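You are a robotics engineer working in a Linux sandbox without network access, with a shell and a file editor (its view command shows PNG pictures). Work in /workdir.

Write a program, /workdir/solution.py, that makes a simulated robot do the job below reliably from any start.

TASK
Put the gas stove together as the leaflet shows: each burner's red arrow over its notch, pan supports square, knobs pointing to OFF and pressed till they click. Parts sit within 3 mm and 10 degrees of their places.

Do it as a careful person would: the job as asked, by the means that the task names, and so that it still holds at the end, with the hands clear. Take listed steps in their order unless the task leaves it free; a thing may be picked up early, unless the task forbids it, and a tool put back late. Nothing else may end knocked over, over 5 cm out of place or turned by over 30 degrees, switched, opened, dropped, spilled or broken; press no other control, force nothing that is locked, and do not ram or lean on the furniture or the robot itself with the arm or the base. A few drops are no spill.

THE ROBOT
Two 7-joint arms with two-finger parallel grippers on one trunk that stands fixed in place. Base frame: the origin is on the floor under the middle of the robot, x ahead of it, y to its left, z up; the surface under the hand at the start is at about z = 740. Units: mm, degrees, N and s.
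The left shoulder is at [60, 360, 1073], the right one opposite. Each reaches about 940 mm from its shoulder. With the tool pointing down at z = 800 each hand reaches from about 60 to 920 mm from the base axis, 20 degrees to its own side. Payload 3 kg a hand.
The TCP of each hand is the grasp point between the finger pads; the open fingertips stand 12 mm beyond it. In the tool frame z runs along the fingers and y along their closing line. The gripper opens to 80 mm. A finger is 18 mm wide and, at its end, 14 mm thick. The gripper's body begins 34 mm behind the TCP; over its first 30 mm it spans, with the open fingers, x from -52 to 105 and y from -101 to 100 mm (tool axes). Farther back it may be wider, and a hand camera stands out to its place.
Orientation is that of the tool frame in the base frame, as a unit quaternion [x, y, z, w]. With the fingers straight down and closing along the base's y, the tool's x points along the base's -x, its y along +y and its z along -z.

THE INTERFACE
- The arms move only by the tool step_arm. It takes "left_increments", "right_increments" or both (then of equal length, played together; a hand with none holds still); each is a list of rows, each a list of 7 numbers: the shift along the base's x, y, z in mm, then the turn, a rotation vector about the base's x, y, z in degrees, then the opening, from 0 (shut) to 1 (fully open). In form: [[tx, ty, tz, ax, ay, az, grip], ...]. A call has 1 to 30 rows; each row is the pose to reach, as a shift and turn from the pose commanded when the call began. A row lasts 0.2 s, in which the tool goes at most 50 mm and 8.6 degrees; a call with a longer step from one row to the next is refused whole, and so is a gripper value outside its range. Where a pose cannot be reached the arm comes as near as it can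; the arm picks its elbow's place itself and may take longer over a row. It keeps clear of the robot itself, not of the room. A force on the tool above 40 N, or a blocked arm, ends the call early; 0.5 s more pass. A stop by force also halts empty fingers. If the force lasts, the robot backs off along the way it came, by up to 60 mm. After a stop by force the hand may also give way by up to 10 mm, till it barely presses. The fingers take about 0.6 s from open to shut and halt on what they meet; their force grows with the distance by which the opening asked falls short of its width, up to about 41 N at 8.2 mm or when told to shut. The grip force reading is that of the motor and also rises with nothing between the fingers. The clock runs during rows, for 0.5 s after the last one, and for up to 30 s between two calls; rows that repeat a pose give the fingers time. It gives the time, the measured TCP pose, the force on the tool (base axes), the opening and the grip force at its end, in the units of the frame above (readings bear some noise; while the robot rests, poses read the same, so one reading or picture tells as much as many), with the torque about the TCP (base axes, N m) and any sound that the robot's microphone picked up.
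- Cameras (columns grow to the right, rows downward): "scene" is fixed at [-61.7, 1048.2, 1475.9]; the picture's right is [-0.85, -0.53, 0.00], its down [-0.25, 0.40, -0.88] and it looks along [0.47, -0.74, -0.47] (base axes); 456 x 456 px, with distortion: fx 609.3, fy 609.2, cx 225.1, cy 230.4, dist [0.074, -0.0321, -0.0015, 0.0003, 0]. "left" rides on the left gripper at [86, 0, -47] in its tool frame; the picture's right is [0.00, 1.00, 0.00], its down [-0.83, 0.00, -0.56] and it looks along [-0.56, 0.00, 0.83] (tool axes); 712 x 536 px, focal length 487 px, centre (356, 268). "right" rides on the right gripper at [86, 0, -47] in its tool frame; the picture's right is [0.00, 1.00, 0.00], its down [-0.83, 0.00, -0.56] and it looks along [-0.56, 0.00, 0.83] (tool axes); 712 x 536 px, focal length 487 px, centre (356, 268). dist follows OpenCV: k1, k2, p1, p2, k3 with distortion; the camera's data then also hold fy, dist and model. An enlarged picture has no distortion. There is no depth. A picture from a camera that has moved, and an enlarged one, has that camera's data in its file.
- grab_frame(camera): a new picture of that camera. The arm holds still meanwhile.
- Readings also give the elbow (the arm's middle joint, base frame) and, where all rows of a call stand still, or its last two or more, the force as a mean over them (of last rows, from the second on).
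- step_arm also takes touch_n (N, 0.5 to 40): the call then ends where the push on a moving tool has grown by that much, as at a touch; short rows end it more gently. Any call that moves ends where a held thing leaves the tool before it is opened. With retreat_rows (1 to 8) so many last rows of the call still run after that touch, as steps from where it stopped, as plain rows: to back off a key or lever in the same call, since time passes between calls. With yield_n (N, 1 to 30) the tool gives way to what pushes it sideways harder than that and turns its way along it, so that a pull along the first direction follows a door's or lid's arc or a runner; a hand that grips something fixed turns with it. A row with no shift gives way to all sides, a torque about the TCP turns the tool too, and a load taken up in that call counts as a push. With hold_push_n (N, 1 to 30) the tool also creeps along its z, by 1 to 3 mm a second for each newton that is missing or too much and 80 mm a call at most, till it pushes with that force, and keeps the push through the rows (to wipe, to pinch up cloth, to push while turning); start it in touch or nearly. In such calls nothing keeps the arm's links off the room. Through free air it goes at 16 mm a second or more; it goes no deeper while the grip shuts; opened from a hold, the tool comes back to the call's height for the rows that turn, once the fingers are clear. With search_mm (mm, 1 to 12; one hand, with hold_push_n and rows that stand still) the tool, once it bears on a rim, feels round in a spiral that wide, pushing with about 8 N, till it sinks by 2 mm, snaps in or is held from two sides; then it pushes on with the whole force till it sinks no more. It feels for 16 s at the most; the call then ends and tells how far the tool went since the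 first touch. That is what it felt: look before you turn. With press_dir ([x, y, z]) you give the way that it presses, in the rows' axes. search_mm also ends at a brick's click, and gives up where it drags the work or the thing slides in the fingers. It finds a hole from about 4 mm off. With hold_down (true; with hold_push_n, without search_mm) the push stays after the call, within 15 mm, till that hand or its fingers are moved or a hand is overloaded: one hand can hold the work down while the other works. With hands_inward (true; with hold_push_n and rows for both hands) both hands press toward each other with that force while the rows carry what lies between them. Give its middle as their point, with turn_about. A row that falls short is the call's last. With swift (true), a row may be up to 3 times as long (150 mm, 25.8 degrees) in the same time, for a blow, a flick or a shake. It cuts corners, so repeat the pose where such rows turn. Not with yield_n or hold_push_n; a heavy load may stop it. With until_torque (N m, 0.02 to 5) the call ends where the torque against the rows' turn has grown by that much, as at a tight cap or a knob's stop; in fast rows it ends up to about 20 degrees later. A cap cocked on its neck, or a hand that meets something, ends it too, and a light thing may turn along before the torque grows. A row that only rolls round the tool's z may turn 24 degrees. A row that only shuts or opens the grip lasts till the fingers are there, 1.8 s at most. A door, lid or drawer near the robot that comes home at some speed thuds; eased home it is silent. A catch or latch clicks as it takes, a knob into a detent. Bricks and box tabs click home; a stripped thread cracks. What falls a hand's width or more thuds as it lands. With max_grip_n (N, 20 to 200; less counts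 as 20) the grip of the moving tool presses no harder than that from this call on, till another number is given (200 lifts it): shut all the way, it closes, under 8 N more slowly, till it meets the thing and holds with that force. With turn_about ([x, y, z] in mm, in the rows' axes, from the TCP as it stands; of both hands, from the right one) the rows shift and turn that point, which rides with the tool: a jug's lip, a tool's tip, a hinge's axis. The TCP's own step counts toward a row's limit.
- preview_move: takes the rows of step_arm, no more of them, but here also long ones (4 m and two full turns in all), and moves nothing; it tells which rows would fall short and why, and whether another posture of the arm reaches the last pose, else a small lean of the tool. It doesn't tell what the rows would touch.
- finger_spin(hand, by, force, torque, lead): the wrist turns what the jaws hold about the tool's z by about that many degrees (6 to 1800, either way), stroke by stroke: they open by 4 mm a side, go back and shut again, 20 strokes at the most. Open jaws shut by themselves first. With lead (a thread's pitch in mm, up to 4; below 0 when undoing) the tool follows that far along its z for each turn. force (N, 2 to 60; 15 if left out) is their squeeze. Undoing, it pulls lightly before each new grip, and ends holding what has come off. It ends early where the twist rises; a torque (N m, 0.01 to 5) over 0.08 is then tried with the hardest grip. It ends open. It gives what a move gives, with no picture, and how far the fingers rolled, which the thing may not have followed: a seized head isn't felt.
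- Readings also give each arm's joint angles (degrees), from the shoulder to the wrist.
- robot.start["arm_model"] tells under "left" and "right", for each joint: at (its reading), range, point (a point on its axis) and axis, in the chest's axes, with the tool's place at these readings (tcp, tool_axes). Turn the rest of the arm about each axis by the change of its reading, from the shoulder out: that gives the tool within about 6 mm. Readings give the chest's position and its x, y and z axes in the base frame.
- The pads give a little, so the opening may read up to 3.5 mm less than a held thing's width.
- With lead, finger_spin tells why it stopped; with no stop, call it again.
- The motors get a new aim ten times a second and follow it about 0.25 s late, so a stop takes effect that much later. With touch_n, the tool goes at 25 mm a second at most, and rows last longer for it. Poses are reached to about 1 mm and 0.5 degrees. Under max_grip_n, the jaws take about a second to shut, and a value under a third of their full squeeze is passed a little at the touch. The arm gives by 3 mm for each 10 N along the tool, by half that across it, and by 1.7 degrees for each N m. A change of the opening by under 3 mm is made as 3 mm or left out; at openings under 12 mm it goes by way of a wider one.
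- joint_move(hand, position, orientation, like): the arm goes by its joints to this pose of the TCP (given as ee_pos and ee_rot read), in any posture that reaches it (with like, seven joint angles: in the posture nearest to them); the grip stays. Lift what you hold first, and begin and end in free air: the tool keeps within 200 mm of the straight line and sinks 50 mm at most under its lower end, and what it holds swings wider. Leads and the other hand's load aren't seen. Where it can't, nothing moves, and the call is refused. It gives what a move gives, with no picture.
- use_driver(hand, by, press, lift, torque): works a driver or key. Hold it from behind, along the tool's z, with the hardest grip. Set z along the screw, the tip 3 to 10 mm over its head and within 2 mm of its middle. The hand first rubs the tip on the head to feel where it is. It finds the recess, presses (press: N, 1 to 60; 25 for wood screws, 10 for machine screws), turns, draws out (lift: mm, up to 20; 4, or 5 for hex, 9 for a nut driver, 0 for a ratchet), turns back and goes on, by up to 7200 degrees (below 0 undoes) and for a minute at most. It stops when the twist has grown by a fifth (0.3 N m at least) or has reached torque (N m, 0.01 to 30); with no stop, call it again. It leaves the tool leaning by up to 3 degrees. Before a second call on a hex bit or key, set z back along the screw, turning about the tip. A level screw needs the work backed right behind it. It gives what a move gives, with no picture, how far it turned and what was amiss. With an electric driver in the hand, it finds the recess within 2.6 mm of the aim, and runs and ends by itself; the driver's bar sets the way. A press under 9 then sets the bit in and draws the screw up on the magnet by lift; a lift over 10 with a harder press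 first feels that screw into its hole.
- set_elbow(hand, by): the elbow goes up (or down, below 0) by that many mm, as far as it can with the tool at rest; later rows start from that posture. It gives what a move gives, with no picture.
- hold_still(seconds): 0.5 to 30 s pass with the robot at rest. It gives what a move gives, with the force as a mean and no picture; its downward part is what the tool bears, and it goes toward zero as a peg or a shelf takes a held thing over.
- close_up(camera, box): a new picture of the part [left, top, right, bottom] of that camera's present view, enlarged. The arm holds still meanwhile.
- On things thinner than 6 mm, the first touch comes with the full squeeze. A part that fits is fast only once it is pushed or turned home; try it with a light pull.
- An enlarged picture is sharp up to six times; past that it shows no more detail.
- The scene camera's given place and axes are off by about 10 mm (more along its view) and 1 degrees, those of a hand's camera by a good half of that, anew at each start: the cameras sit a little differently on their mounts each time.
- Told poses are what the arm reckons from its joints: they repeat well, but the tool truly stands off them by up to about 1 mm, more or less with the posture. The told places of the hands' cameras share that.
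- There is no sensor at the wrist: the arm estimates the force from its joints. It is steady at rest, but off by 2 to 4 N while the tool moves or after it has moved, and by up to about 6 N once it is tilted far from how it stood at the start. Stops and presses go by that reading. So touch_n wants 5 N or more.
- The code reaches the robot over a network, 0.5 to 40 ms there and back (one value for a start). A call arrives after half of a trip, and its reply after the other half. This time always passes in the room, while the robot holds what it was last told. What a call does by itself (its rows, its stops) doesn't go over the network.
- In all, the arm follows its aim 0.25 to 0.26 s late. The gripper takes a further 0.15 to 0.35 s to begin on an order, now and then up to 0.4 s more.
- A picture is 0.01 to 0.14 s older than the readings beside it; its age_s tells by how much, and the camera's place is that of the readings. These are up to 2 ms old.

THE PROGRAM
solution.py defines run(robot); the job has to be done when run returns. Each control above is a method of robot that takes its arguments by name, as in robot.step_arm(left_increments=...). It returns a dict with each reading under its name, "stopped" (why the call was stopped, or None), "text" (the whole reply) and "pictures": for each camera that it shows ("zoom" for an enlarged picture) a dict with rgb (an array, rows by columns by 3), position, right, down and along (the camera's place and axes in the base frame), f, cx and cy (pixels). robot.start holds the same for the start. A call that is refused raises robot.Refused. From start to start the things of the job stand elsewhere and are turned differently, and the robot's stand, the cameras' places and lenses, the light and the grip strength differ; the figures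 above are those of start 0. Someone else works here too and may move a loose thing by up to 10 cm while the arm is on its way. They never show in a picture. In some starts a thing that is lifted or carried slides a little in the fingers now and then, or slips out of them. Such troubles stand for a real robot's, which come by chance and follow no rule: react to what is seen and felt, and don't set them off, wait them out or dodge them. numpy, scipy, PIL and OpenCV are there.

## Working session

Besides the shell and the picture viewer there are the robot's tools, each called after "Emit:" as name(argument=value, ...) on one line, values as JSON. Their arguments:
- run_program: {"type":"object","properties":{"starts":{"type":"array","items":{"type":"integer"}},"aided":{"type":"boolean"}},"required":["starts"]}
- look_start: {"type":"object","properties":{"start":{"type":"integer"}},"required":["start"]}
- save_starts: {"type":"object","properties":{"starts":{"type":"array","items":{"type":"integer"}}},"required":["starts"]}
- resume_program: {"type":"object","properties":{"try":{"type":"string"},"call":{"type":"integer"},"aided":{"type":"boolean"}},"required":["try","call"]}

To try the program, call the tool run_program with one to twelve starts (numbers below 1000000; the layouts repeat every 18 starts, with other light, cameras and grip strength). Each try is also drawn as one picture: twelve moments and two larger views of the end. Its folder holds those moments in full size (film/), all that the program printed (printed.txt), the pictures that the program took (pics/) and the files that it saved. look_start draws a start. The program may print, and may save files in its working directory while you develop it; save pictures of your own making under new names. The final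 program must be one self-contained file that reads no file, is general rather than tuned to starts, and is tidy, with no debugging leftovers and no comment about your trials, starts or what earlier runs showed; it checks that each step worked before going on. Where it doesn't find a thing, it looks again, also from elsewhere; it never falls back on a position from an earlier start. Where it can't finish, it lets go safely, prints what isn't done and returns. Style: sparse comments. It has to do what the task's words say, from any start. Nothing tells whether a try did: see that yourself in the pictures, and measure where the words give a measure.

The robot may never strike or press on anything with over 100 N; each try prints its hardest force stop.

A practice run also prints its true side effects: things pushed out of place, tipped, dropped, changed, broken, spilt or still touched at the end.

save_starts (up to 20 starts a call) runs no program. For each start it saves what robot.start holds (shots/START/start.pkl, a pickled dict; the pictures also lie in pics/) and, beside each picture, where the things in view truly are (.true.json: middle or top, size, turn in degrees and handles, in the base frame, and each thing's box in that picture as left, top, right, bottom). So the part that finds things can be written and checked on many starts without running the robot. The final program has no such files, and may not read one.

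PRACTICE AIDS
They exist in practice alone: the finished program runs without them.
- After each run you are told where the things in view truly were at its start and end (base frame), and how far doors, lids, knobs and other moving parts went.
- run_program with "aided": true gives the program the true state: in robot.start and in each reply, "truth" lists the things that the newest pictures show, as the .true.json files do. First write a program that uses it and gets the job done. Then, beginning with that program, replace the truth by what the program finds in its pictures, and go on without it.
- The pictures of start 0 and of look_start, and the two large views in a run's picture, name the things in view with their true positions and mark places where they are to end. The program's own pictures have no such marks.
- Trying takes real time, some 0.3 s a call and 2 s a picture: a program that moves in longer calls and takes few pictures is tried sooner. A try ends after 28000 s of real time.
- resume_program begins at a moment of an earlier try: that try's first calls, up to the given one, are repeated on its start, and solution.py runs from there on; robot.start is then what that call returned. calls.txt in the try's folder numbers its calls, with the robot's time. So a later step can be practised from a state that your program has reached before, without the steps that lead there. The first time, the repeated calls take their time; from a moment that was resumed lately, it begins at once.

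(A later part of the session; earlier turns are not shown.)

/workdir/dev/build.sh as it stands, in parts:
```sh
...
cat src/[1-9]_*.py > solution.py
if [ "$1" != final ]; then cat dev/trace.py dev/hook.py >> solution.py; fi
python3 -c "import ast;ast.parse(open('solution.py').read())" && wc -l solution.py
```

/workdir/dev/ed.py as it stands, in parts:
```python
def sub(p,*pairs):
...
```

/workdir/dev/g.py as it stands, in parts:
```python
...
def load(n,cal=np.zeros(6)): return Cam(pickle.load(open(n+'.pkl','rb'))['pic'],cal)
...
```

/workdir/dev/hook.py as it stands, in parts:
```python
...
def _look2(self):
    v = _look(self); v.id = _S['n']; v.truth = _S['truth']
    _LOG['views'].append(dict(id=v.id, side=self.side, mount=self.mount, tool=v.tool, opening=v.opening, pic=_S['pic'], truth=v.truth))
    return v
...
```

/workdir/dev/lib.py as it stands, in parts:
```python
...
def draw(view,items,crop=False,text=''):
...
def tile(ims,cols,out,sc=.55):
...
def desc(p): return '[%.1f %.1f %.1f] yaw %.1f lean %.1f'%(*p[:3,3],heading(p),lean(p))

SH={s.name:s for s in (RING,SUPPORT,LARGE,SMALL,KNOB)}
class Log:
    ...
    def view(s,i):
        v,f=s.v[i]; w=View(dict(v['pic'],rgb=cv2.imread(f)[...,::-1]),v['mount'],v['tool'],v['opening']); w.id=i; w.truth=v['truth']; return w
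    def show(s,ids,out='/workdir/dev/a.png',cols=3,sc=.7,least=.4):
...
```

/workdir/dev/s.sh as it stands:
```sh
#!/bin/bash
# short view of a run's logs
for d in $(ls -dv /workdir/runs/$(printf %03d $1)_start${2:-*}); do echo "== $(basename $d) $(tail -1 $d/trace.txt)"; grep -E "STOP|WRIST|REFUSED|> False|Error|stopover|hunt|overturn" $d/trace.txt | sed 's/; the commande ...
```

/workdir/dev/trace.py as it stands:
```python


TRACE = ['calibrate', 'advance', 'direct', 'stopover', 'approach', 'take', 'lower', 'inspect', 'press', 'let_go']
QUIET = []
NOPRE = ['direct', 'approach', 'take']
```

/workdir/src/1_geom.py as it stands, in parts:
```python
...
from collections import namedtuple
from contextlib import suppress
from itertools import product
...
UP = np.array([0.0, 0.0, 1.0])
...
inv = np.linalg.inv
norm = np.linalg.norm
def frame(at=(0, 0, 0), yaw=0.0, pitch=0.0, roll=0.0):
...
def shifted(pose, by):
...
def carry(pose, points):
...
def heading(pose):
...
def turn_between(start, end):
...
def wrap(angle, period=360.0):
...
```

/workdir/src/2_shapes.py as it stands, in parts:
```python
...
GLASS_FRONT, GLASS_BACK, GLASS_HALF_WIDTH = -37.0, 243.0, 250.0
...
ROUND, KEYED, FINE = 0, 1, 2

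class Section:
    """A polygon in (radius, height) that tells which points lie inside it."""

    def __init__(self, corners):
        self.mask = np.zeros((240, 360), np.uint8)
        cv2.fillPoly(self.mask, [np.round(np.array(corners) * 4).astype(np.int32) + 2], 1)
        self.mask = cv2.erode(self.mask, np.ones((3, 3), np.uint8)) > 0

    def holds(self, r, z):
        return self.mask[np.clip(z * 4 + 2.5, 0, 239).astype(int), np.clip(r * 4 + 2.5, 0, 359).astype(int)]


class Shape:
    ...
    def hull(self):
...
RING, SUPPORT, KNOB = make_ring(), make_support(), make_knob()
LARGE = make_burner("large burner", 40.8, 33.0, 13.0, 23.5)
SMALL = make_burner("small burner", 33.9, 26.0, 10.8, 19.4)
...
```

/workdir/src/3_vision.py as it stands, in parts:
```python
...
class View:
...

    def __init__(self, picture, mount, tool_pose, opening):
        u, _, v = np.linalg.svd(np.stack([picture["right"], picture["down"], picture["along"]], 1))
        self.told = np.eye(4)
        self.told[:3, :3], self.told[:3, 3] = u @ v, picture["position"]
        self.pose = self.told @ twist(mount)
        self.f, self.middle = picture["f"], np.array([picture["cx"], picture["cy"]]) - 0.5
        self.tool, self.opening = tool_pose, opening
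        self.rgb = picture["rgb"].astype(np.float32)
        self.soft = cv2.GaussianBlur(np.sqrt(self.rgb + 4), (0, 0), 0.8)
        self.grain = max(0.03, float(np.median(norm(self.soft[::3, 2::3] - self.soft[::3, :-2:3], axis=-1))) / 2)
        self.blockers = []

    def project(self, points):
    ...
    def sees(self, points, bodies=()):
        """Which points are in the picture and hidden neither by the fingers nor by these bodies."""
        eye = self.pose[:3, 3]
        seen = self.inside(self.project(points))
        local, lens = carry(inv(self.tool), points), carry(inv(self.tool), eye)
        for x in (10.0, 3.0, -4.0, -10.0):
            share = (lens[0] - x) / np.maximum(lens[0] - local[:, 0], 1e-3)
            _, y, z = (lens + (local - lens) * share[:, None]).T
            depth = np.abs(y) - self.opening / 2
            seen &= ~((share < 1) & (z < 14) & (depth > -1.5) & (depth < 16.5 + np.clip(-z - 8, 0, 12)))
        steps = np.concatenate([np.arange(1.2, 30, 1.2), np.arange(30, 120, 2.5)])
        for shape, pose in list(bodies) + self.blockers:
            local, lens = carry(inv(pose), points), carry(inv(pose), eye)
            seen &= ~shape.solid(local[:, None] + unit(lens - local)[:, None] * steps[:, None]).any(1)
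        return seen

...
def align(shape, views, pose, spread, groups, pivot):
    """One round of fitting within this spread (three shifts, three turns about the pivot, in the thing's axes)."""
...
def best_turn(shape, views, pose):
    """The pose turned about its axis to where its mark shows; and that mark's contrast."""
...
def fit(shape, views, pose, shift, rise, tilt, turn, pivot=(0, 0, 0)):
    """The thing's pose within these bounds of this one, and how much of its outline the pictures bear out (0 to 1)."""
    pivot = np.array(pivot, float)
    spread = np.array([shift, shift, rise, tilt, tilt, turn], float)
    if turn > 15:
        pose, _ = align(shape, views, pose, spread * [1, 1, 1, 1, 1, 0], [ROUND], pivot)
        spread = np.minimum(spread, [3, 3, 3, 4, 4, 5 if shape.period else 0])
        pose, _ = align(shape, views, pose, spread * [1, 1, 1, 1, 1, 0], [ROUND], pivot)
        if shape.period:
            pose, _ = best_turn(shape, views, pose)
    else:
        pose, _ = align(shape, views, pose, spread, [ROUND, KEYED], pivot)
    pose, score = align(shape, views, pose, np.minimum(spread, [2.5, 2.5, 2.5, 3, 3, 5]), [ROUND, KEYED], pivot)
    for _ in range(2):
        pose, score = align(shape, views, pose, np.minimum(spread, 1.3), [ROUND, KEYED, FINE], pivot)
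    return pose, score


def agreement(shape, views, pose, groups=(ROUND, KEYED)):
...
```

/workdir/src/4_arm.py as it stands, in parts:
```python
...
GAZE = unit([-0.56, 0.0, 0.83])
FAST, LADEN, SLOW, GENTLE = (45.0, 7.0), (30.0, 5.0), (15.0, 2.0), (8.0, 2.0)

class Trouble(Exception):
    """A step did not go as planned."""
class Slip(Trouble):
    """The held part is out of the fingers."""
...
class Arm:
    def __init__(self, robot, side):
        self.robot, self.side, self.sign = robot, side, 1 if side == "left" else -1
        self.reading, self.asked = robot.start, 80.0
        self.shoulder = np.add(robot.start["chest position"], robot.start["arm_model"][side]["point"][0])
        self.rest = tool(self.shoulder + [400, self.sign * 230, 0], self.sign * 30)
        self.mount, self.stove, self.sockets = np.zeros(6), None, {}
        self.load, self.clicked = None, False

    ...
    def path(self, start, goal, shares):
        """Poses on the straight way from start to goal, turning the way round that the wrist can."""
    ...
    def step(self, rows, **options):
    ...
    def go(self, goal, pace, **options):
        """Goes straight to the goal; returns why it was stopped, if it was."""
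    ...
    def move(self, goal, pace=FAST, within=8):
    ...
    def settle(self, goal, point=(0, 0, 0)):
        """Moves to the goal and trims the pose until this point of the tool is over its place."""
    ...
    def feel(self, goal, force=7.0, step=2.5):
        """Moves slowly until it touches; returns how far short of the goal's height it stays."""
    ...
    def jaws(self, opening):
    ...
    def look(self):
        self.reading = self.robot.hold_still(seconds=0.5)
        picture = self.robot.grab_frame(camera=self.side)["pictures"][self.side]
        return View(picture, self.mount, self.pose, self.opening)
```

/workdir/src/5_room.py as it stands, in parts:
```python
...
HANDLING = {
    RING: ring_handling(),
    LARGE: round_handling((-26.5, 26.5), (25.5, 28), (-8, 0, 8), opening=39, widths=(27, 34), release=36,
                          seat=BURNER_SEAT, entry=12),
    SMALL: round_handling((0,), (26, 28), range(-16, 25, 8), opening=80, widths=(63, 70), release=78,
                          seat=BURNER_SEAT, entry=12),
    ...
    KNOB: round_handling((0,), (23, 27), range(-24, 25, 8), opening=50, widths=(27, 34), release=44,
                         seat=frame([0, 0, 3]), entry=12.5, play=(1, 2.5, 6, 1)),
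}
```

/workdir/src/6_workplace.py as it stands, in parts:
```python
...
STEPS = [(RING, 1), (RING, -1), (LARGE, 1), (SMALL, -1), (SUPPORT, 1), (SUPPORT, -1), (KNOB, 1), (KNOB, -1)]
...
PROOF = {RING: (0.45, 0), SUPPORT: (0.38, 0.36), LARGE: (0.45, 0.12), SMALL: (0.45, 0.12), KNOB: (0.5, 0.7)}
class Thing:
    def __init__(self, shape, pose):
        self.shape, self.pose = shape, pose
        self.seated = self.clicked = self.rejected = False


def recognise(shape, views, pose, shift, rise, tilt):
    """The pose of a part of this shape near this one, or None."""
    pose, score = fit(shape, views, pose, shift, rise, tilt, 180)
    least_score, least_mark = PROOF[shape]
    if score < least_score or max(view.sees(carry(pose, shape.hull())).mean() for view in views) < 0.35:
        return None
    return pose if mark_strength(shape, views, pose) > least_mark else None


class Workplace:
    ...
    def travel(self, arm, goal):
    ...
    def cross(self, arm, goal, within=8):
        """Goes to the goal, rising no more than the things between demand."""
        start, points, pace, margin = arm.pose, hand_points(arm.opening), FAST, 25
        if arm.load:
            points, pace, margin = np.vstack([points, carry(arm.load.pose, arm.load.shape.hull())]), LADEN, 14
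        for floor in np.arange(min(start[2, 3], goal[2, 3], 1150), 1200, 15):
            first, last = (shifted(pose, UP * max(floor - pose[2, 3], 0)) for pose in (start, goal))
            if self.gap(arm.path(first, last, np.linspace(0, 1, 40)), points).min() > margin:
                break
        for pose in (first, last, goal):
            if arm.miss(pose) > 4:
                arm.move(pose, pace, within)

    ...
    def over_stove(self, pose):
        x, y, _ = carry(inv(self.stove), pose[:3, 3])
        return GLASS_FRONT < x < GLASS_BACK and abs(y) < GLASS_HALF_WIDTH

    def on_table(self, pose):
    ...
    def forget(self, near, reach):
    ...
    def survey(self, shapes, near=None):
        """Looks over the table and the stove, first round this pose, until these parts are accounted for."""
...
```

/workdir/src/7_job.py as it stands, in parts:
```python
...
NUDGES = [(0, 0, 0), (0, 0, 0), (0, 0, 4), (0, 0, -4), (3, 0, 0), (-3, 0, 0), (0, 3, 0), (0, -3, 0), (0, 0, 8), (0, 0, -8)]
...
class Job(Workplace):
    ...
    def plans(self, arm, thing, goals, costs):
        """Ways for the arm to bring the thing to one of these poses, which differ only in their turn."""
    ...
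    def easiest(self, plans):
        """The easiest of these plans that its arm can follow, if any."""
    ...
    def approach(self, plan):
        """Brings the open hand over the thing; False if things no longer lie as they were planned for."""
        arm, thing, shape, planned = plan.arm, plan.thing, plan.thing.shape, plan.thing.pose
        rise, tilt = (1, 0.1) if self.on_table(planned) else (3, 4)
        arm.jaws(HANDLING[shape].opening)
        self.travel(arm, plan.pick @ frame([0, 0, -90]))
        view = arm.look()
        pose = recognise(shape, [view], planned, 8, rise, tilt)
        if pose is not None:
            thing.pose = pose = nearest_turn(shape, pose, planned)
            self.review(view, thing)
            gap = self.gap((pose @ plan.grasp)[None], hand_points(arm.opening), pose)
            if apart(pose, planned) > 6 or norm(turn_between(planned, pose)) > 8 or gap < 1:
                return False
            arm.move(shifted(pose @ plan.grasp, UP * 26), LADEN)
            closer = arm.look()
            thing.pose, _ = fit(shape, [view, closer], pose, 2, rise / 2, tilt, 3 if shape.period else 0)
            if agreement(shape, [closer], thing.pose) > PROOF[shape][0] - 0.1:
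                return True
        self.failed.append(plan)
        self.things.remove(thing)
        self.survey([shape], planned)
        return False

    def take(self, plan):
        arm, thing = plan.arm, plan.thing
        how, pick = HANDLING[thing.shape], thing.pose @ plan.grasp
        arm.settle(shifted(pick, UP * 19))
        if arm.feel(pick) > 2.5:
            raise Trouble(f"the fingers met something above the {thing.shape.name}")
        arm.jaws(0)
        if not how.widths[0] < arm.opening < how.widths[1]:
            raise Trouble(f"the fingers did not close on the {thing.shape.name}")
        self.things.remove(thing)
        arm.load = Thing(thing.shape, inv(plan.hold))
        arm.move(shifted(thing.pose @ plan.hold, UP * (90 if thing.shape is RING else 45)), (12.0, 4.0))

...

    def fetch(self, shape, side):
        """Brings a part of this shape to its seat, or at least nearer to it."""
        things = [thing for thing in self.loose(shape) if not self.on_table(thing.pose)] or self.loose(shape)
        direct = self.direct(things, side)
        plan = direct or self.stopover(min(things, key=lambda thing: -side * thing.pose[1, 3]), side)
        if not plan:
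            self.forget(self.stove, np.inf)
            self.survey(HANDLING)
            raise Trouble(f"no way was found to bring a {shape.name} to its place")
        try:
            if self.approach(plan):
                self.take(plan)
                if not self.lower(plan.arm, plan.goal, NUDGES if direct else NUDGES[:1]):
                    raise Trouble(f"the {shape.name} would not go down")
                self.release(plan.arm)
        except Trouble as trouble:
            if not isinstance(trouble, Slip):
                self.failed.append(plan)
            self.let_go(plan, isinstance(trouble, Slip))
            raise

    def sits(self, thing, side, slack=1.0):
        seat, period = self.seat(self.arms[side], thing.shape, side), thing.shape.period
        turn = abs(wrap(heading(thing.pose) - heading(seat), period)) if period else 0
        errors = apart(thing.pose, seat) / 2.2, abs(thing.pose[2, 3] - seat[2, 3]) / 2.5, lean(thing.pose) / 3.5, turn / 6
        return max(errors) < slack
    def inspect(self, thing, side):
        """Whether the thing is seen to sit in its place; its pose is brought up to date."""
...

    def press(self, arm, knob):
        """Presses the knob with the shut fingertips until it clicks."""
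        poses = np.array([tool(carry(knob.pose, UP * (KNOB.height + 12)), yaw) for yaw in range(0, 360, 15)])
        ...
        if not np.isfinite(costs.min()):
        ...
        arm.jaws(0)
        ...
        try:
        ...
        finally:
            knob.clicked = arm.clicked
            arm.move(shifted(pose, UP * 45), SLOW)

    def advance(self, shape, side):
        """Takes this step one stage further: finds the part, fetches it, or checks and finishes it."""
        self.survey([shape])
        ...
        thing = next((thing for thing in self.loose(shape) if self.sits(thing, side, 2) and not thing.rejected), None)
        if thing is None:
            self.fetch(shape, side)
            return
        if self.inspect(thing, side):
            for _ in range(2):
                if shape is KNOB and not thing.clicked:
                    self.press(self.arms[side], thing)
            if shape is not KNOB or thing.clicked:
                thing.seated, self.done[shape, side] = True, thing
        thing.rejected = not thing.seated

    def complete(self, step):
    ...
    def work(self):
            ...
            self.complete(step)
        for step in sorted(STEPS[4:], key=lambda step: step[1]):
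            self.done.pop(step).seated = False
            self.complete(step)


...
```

```bash
cd /workdir && f() { grep -vE "approach -> True|shut|lower -> True" | sed 's/; the commanded pose is now the measured one//; s/the held thing left the tool/SLIP/; s/stopped in //; s/ q \[.*//' | cut -c1-150; }; grep -B10 -A14 "inspect -> False" runs/013_start18/trace.txt | f; grep -B8 -A3 "approach -> False" runs/013_start17/trace.txt | f; grep -h "agree" runs/013*/trace.txt | awk '{print $4}' | sort -n | tr '\n' ' '
```

```text
 318 265   lower right [672.8 -277.7 810.9 y0.0 l0.0] ..
 326 270    fit pan support (V270) [673.0 -277.2 828.7 y-0.2 l0.6] 0.74 c0.70 err [0.3 0.8 0.2] y-0 tl0
 329 272    feel short 0.5 lat [-0.3 -0.5] F [0.6, -0.3, 0.5] 
 332 274  advance pan support -1
 332 274   inspect pan support[672.4 -278.4 811.3 y-0.1 l0.2] -1
 338 282    fit pan support (V278 V282) [674.4 -277.5 804.0 y0.6 l0.8] 0.39 c0.44 err [ 1.1  0.5 -6.5] y1 tl0
 347 290    fit pan support (V286 V290) [673.3 -277.6 804.7 y0.0 l1.0] 0.36 c0.26 err [ 0.7  0.2 -5.8] y0 tl0
 351 294    fit pan support (V294) [672.9 -277.9 808.9 y0.5 l0.0] 0.64 c0.57 err [-0.1  0.1 -1.6] y1 tl0
 351 294   inspect -> False
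 351 294  advance pan support -1
 351 294   inspect pan support[672.9 -277.9 808.9 y0.5 l0.0] -1
 357 302    fit pan support (V298 V302) [674.4 -277.5 804.1 y0.6 l0.7] 0.39 c0.44 err [ 1.1  0.5 -6.4] y1 tl0
 366 310    fit pan support (V306 V310) [672.3 -277.9 810.3 y0.4 l0.1] 0.51 c0.45 err [-0.7  0.1 -0.2] y0 tl0
 366 310   inspect -> True
 366 310  advance knob 1
 369 312    preview left hand would fall short: row 10, 11 (row 10: joint 7 at its end (1 is at the shoulder); short by 9.0 mm and 100.0 degrees; anot
 369 313    preview left hand would fall short: row 4, 5, 6, 7 (row 4: joint 7 at its end (1 is at the shoulder); short by 36.0 mm and 58.0 degrees; a
 369 314    preview left hand would fall short: row 4, 5, 6, 7 (row 4: joint 7 at its end (1 is at the shoulder); short by 55.0 mm and 87.0 degrees; a
 369 315    preview left hand would fall short: row 4, 5, 6, 7 (row 4: joint 7 at its end (1 is at the shoulder); short by 36.0 mm and 64.0 degrees; a
 369 316    preview right hand would fall short: row 10, 11 (row 10: joint 2, 7 at its end (1 is at the shoulder); short by 4.0 mm and 31.0 degrees; a
 369 317    preview left hand would fall short: row 9, 10, 11 (row 9: joint 7 at its end (1 is at the shoulder); short by 7.0 mm and 93.0 degrees; ano
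 369 318    preview right hand would fall short: row 10, 11 (row 10: joint 2, 7 at its end (1 is at the shoulder); short by 4.0 mm and 71.0 degrees; a
 369 319    preview right hand would fall short: row 4, 5, 6, 7 (row 4: joint 2, 7 at its end (1 is at the shoulder); short by 20.0 mm and 40.0 degree
 443 346    feel short 4.1 lat [ 0.4 -0.9] F [-1.2, 1.5, 5.2] 
 448 353    ['heard: snap'] [-5.8, 7.5, 21.0] [0.8, -0.3, -1.6]
 450 355  advance knob -1
 450 356   direct -> plan(5.3 left knob[469.2 -171.7 739.9 y-164.9 l0.0] pick<469.2 -171.7 762.9 y175 p8 r0> end<545.0 -182.9 833.5 y-20 p8 r-0>)
 458 360    fit knob (V360) [468.7 -172.6 738.7 y-163.6 l0.1] 0.75 c1.16 err [-0.3  0.4 -1.2] y-1 tl0
 460 363    fit knob (V360 V363) [468.6 -172.6 738.5 y-163.6 l0.1] 0.50 c1.03 err [-0.3  0.4 -1.4] y-1 tl0
 460 363    agree 0.23
 475 370    fit knob (V370) [469.3 -172.0 740.1 y-164.3 l0.0] 0.70 c1.31 err [0.3 1.  0.2] y-1 tl0
 475 370   approach -> False
 475 370  advance knob -1
 478 372    preview left hand would fall short: row 10, 11 (row 10: joint 7 at its end (1 is at the shoulder); short by 4.0 mm and 71.0 degrees; anoth
 478 373    preview right hand would fall short: row 10, 11 (row 10: joint 2, 7 at its end (1 is at the shoulder); short by 3.0 mm and 53.0 degrees; a
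0.04 0.05 0.06 0.07 0.07 0.08 0.08 0.23 0.60 0.64 0.66 0.66 0.67 0.67 0.67 0.67 0.67 0.68 0.68 0.68 0.68 0.69 0.69 0.70 0.70 0.71 0.71 0.71 0.72 0.72 0.73 0.74 0.74 0.74 0.74 0.75 0.75 0.75 0.75 0.75 0.76 0.76 0.76 0.76 0.76 0.76 0.76 0.77 0.77 0.77 0.77 0.78 0.78 0.78 0.78 0.78 0.78 0.79 0.79 0.79 0.79 0.79 0.80 0.80 0.80 0.80 0.81 0.81 0.81 0.81 0.82 0.82 0.82 0.82 0.83 0.83 0.83 0.83 0.83 0.83 0.83 0.83 0.84 0.84 0.84 0.84 0.85 0.85 0.85 0.85 0.86 0.86 0.86 0.86 0.86 0.86 0.86 0.87 0.88 0.88 0.88 0.88 0.88 0.89 0.89 0.89 0.89 0.90 0.90 0.90 0.90 0.91 0.91 0.92 0.92 0.93 
```

```bash
cd /workdir/dev && python3 - <<'E'
from lib import *
A=Log('13.18'); B=Log('13.17')
ims=[]
for L,ids in ((A,(278,282,286,290,306)),(B,(363,))):
    for i in ids:
        it=[(SH[f['shape']],f['pose']) for f in L.fits if i in f['views'] and f['shape'] in SH][:1]
        ims.append(draw(L.view(i),it,text=str(i)))
tile(ims,3,'a.png',.72)
E
```

```text
(no output)
```

View /workdir/dev/a.png

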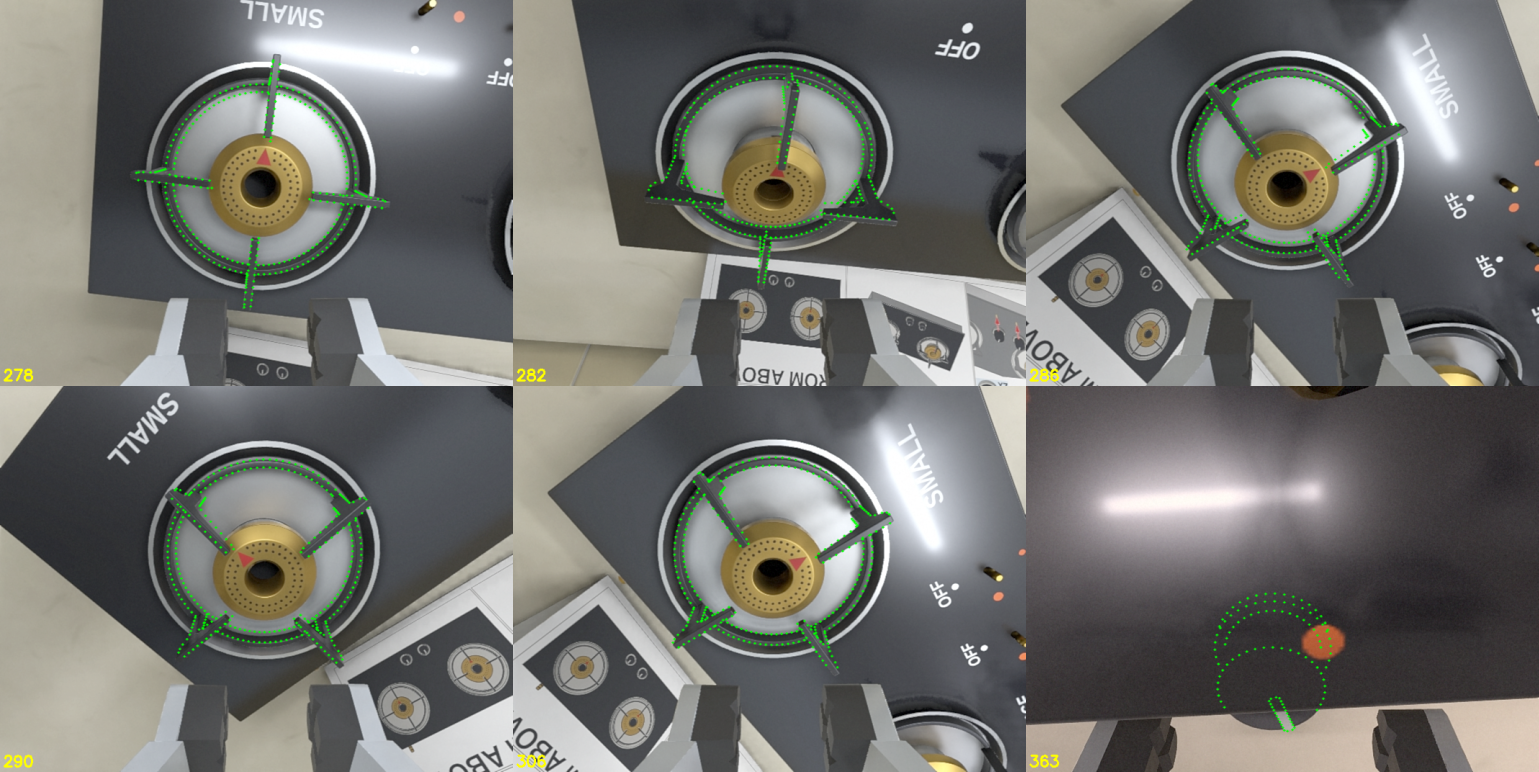

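```bash
cd /workdir && python3 - <<'E'
import sys,re; sys.path.insert(0,'dev')
from ed import sub
sub('src/3_vision.py','''    if turn > 15:
        pose, _ = align(shape, views, pose, spread * [1, 1, 1, 1, 1, 0], [ROUND], pivot)
        spread = np.minimum(spread, [3, 3, 3, 4, 4, 5 if shape.period else 0])
        pose, _ = align(shape, views, pose, spread * [1, 1, 1, 1, 1, 0], [ROUND], pivot)
        if shape.period:
            pose, _ = best_turn(shape, views, pose)
    else:
        pose, _ = align(shape, views, pose, spread, [ROUND, KEYED], pivot)
    pose, score = align(shape, views, pose, np.minimum(spread, [2.5, 2.5, 2.5, 3, 3, 5]), [ROUND, KEYED], pivot)
''','''    starts = [pose]
    if turn > 15:
        spread[5] = 0
        rough, _ = align(shape, views, pose, spread, [ROUND], pivot)
        rough, _ = align(shape, views, rough, np.minimum(spread, 3.5), [ROUND], pivot)
        if shape.period:
            rough, spread[5] = best_turn(shape, views, rough)[0], 5
        starts = [rough, pose @ frame(yaw=heading(inv(pose) @ rough))]
    pose, _ = max((align(shape, views, start, spread, [ROUND, KEYED], pivot) for start in starts), key=lambda found: found[1])
    pose, score = align(shape, views, pose, np.minimum(spread, [2.5, 2.5, 2.5, 3, 3, 5]), [ROUND, KEYED], pivot)
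''',
'''    def __init__(self, picture, mount, tool_pose, opening):''','''    def __init__(self, picture, mount, tool_pose, opening, stove=None):''',
'''        self.tool, self.opening = tool_pose, opening
''','''        self.tool, self.opening, self.stove = tool_pose, opening, stove
''','''        self.blockers = []
''','',
'''hidden neither by the fingers nor by these bodies''','''hidden neither by the fingers, the stove nor these bodies''',
'''        steps = np.concatenate([np.arange(1.2, 30, 1.2), np.arange(30, 120, 2.5)])
        for shape, pose in list(bodies) + self.blockers:
''','''        if self.stove is not None:
            local, lens = carry(inv(self.stove), points), carry(inv(self.stove), eye)
            x, y, _ = (local - (lens - local) * local[:, 2:] / (lens[2] - local[:, 2:])).T
            seen &= (local[:, 2] > -3) | ~over_glass(x, y)
        steps = np.concatenate([np.arange(1.2, 30, 1.2), np.arange(30, 120, 2.5)])
        for shape, pose in bodies:
''')
sub('src/2_shapes.py','''class Section:''','''def over_glass(x, y):
    return (x > GLASS_FRONT) & (x < GLASS_BACK) & (abs(y) < GLASS_HALF_WIDTH)


class Section:''')
sub('src/4_arm.py','self.pose, self.opening)','self.pose, self.opening, self.stove)','self.load, self.clicked = None, False','self.load, self.grip, self.clicked = None, None, False')
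sub('src/5_room.py','play=(1, 2.5, 6, 1)','play=(1, 2.5, 3, 1)')
sub('src/6_workplace.py','''        x, y, _ = carry(inv(self.stove), pose[:3, 3])
        return GLASS_FRONT < x < GLASS_BACK and abs(y) < GLASS_HALF_WIDTH
''','''        return over_glass(*carry(inv(self.stove), pose[:3, 3])[:2])
''','carry(arm.load.pose, arm.load.shape.hull())','carry(arm.grip, arm.load.shape.hull())',
'''        self.seated = self.clicked = self.rejected = False
''','''        self.seated = self.clicked = self.rejected = False
        self.twists = 0
''',
'''def recognise(''','''def visible(shape, view, pose):
    return view.sees(carry(pose, shape.hull())).mean() > 0.35


def recognise(''','''max(view.sees(carry(pose, shape.hull())).mean() for view in views) < 0.35''','''not any(visible(shape, view, pose) for view in views)''')
s=open('src/7_job.py').read()
a=s.index('    def take(self'); b=s.index('    def fetch(self')
s=s[:a]+'''    def grasp(self, plan):
        arm, thing = plan.arm, plan.thing
        how, pick = HANDLING[thing.shape], thing.pose @ plan.grasp
        arm.settle(shifted(pick, UP * 19))
        if arm.feel(pick) > 2.5:
            raise Trouble(f"the fingers met something above the {thing.shape.name}")
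        arm.jaws(0)
        if not how.widths[0] < arm.opening < how.widths[1]:
            raise Trouble(f"the fingers did not close on the {thing.shape.name}")
        self.things.remove(thing)
        arm.load, arm.grip = thing, inv(plan.hold)

    def gauge(self, arm):
        """Sees how the held part sits in the hand; True if it sits as was thought."""
        view, shape = arm.look(), arm.load.shape
        if arm.opening < HANDLING[shape].widths[0]:
            raise Slip("the hand is empty")
        for bounds in (HANDLING[shape].play, (7, 7, 22, 10)):
            pose, score = fit(shape, [view], arm.pose @ arm.grip, *bounds, pivot=inv(arm.grip)[:3, 3])
            if score > 0.45:
                before, arm.grip = arm.grip, inv(arm.pose) @ pose
                return norm((arm.grip - before)[:3, 3]) < 1 and norm(turn_between(before, arm.grip)) < 1.5
        return True

    def lower(self, arm, goal, nudges):
        """Carries the held part to the goal and feels for its way down there; False if it stays up."""
        how = HANDLING[arm.load.shape]
        self.travel(arm, shifted(goal @ inv(arm.grip), UP * (how.entry + 12)))
        for x, y, turn in nudges:
            if turn and arm.load.shape not in (LARGE, SMALL):
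                continue
            aim, arm.clicked = goal @ frame([x, y, 0], turn), False
            for _ in range(4):
                steady = self.gauge(arm)
                arm.settle(shifted(aim @ inv(arm.grip), UP * (how.entry + (3 if steady else 8))), arm.grip[:3, 3])
                if steady:
                    break
            if arm.feel(shifted(aim @ inv(arm.grip), UP * how.drop)) < 3:
                arm.load.clicked = arm.clicked
                return True
            arm.move(shifted(aim @ inv(arm.grip), UP * (how.entry + 8)), GENTLE)
        return False

    def release(self, arm):
        thing, arm.load = arm.load, None
        thing.pose, thing.rejected = shifted(arm.pose @ arm.grip, -UP * HANDLING[thing.shape].drop), False
        self.things.append(thing)
        arm.jaws(HANDLING[thing.shape].release)
        if abs(arm.pose[2, 1]) > 0.25:
            arm.move(arm.pose @ frame([0, 0, -22]), GENTLE)
        arm.move(shifted(arm.pose, UP * 55), SLOW)

    def let_go(self, arm, slipped):
        """Frees the hand after trouble; a part that is still held goes back to where it was taken from."""
        if arm.load and not slipped:
            with suppress(Trouble):
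                self.lower(arm, arm.load.pose, NUDGES[:1])
                self.release(arm)
        last_seen = arm.pose @ arm.grip if arm.load else None
        arm.load = None
        if arm.asked == 0:
            arm.jaws(min(arm.opening + 12, 80))
        arm.go(shifted(arm.pose, UP * 70), LADEN)
        if last_seen is not None:
            self.forget(last_seen, 300)
            self.survey(HANDLING, last_seen)

    @contextmanager
    def guarded(self, plan):
        try:
            yield
        except Trouble as trouble:
            if not isinstance(trouble, Slip):
                self.failed.append(plan)
            self.let_go(plan.arm, isinstance(trouble, Slip))
            raise

'''+s[b:]
open('src/7_job.py','w').write(s)
sub('src/1_geom.py','import suppress','import contextmanager, suppress')
sub('src/7_job.py','''        try:
            if self.approach(plan):
                self.take(plan)
''','''        with guarded_:
            if self.approach(plan):
                self.grasp(plan)
                plan.arm.move(shifted(plan.thing.pose @ plan.hold, UP * (90 if shape is RING else 45)), LIFT)
'''.replace('guarded_','self.guarded(plan)'),
'''        except Trouble as trouble:
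            if not isinstance(trouble, Slip):
                self.failed.append(plan)
            self.let_go(plan, isinstance(trouble, Slip))
            raise

    def sits(self, thing, side, slack=1.0):
        seat, period = self.seat(self.arms[side], thing.shape, side), thing.shape.period
        turn = abs(wrap(heading(thing.pose) - heading(seat), period)) if period else 0
''','''
    def misturn(self, thing, side):
        seat, period = self.seat(self.arms[side], thing.shape, side), thing.shape.period
        return abs(wrap(heading(thing.pose) - heading(seat), period)) if period else 0

    def sits(self, thing, side, slack=1.0):
        """Whether the thing is in its seat; a knob may point anywhere."""
        seat = self.seat(self.arms[side], thing.shape, side)
        turn = 0 if thing.shape is KNOB else self.misturn(thing, side)
''',
'''            if agreement(shape, [closer], thing.pose) > PROOF[shape][0] - 0.1:''','''            if not visible(shape, closer, pose) or agreement(shape, [closer], thing.pose) > PROOF[shape][0] - 0.1:''',
'''    def press(self''','''    def turn_off(self, arm, knob):
        """Turns the knob on its spindle until it points to OFF."""
        goal = self.seat(arm, KNOB, arm.sign)
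        knob.pose, knob.twists = frame(goal[:3, 3], heading(knob.pose)), knob.twists + 1
        plan = self.easiest(self.plans(arm, knob, goal[None], 0))
        if not plan:
            raise Trouble("no way was found to turn the knob")
        with self.guarded(plan):
            arm.jaws(HANDLING[KNOB].opening)
            self.travel(arm, shifted(plan.pick, UP * 35))
            self.grasp(plan)
            arm.move(goal @ plan.hold, GENTLE)
            self.release(arm)

    def press(self''',
'''        if thing is None:
            self.fetch(shape, side)
            return
        if self.inspect(thing, side):
            for _ in range(2):
                if shape is KNOB and not thing.clicked:
                    self.press(self.arms[side], thing)
            if shape is not KNOB or thing.clicked:
                thing.seated, self.done[shape, side] = True, thing
        thing.rejected = not thing.seated
''','''        if thing is None:
            self.fetch(shape, side)
        elif not self.inspect(thing, side):
            thing.rejected = not thing.clicked
        elif shape is KNOB and self.misturn(thing, side) > (8 if thing.clicked or thing.twists > 1 else 3.5):
            self.turn_off(self.arms[side], thing)
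        elif shape is KNOB and not thing.clicked:
            self.press(self.arms[side], thing)
        else:
            thing.seated, self.done[shape, side] = True, thing
''',
'''        for step in sorted(STEPS[4:], key=lambda step: step[1]):
''','''        for step in ((SUPPORT, -1), (SUPPORT, 1)):
''',
'''            knob.clicked = arm.clicked
            arm.move(shifted(pose, UP * 45), SLOW)
''','''            knob.clicked = arm.clicked
            arm.move(shifted(pose, UP * 45), SLOW)
        if not knob.clicked:
            raise Trouble("the knob did not click")
''')
sub('src/4_arm.py','FAST, LADEN, SLOW, GENTLE = (45.0, 7.0), (30.0, 5.0), (15.0, 2.0), (8.0, 2.0)','FAST, LADEN, SLOW, LIFT, GENTLE = (45.0, 7.0), (30.0, 5.0), (15.0, 2.0), (12.0, 4.0), (8.0, 2.0)')
open('dev/trace.py','w').write('''

TRACE = ['calibrate', 'advance', 'direct', 'stopover', 'approach', 'lower', 'inspect', 'press', 'let_go', 'turn_off']
QUIET = []
NOPRE = ['direct', 'approach', 'inspect']
''')
sub('dev/lib.py',"v['tool'],v['opening']); w.id","v['tool'],v['opening'],v.get('stove')); w.id")
sub('dev/hook.py',"opening=v.opening,","opening=v.opening, stove=v.stove,")
E
sed -i 's/stopover|hunt/stopover|turn_off|hunt/' dev/s.sh
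dev/build.sh; cd dev; python3 - <<'E'
from lib import *
A=Log('13.18')
for f in A.fits:
    if f['views'] in ([278,282],[286,290],[298,302]):
        p,s=fit(SUPPORT,[A.view(i) for i in f['views']],f['start'],*f['a']); print(desc(f['pose']),f['score'],desc(p),s)
E
```

```text
1335 solution.py
[674.4 -277.5 804.0] yaw 0.6 lean 0.8 0.38607700678554807 [674.4 -277.5 804.0] yaw 0.6 lean 0.7 0.3855415785264758
[673.3 -277.6 804.7] yaw 0.0 lean 1.0 0.36265530063358425 [672.3 -277.7 810.7] yaw 0.4 lean 0.1 0.465089315073281
[674.4 -277.5 804.1] yaw 0.6 lean 0.7 0.39190398990699943 [672.6 -277.7 810.3] yaw 0.5 lean 0.1 0.4736983728412214
```

```bash
cd /workdir && wc -l src/*.py solution.py && cd dev && python3 - <<'E'
from lib import *
A=Log('13.18')
for f in A.fits:
    if f['views'] in ([278,282],):
        V=[A.view(i) for i in f['views']]; st=f['start']; print(desc(st),f['a'])
        for g in ([ROUND],[KEYED],[ROUND,KEYED]):
            for sp in ([5,5,5,6,6,5],[2.5,2.5,2.5,3,3,5],[1.3]*6):
                p,s=align(SUPPORT,V,st,sp,g,np.zeros(3)); print(g,sp[0],desc(p),'%.2f'%s)
        r=align(SUPPORT,V,st,[5,5,5,6,6,0],[ROUND],np.zeros(3))[0]; print('turn',desc(best_turn(SUPPORT,V,r)[0]))
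E
```

```text
    78 src/1_geom.py
   150 src/2_shapes.py
   257 src/3_vision.py
   163 src/4_arm.py
    85 src/5_room.py
   188 src/6_workplace.py
   303 src/7_job.py
  1335 solution.py
  2559 total
[672.4 -278.4 811.3] yaw -0.1 lean 0.2 (5, 5, 6, 180)
[0] 5 [674.4 -278.0 805.5] yaw -0.1 lean 0.8 0.34
[0] 2.5 [672.6 -277.8 810.6] yaw -0.1 lean 0.4 0.48
[0] 1.3 [672.6 -277.8 810.7] yaw -0.1 lean 0.3 0.50
[1] 5 [674.3 -277.5 810.3] yaw 0.5 lean 2.2 0.46
[1] 2.5 [673.7 -277.5 810.4] yaw 0.5 lean 1.5 0.47
[1] 1.3 [672.3 -277.6 810.6] yaw 0.5 lean 0.1 0.48
[0, 1] 5 [672.8 -277.9 808.7] yaw 0.4 lean 1.5 0.34
[0, 1] 2.5 [672.6 -277.8 810.4] yaw 0.5 lean 0.1 0.46
[0, 1] 1.3 [672.6 -277.8 810.4] yaw 0.5 lean 0.1 0.47
turn [674.4 -278.0 805.5] yaw 0.9 lean 0.8
```

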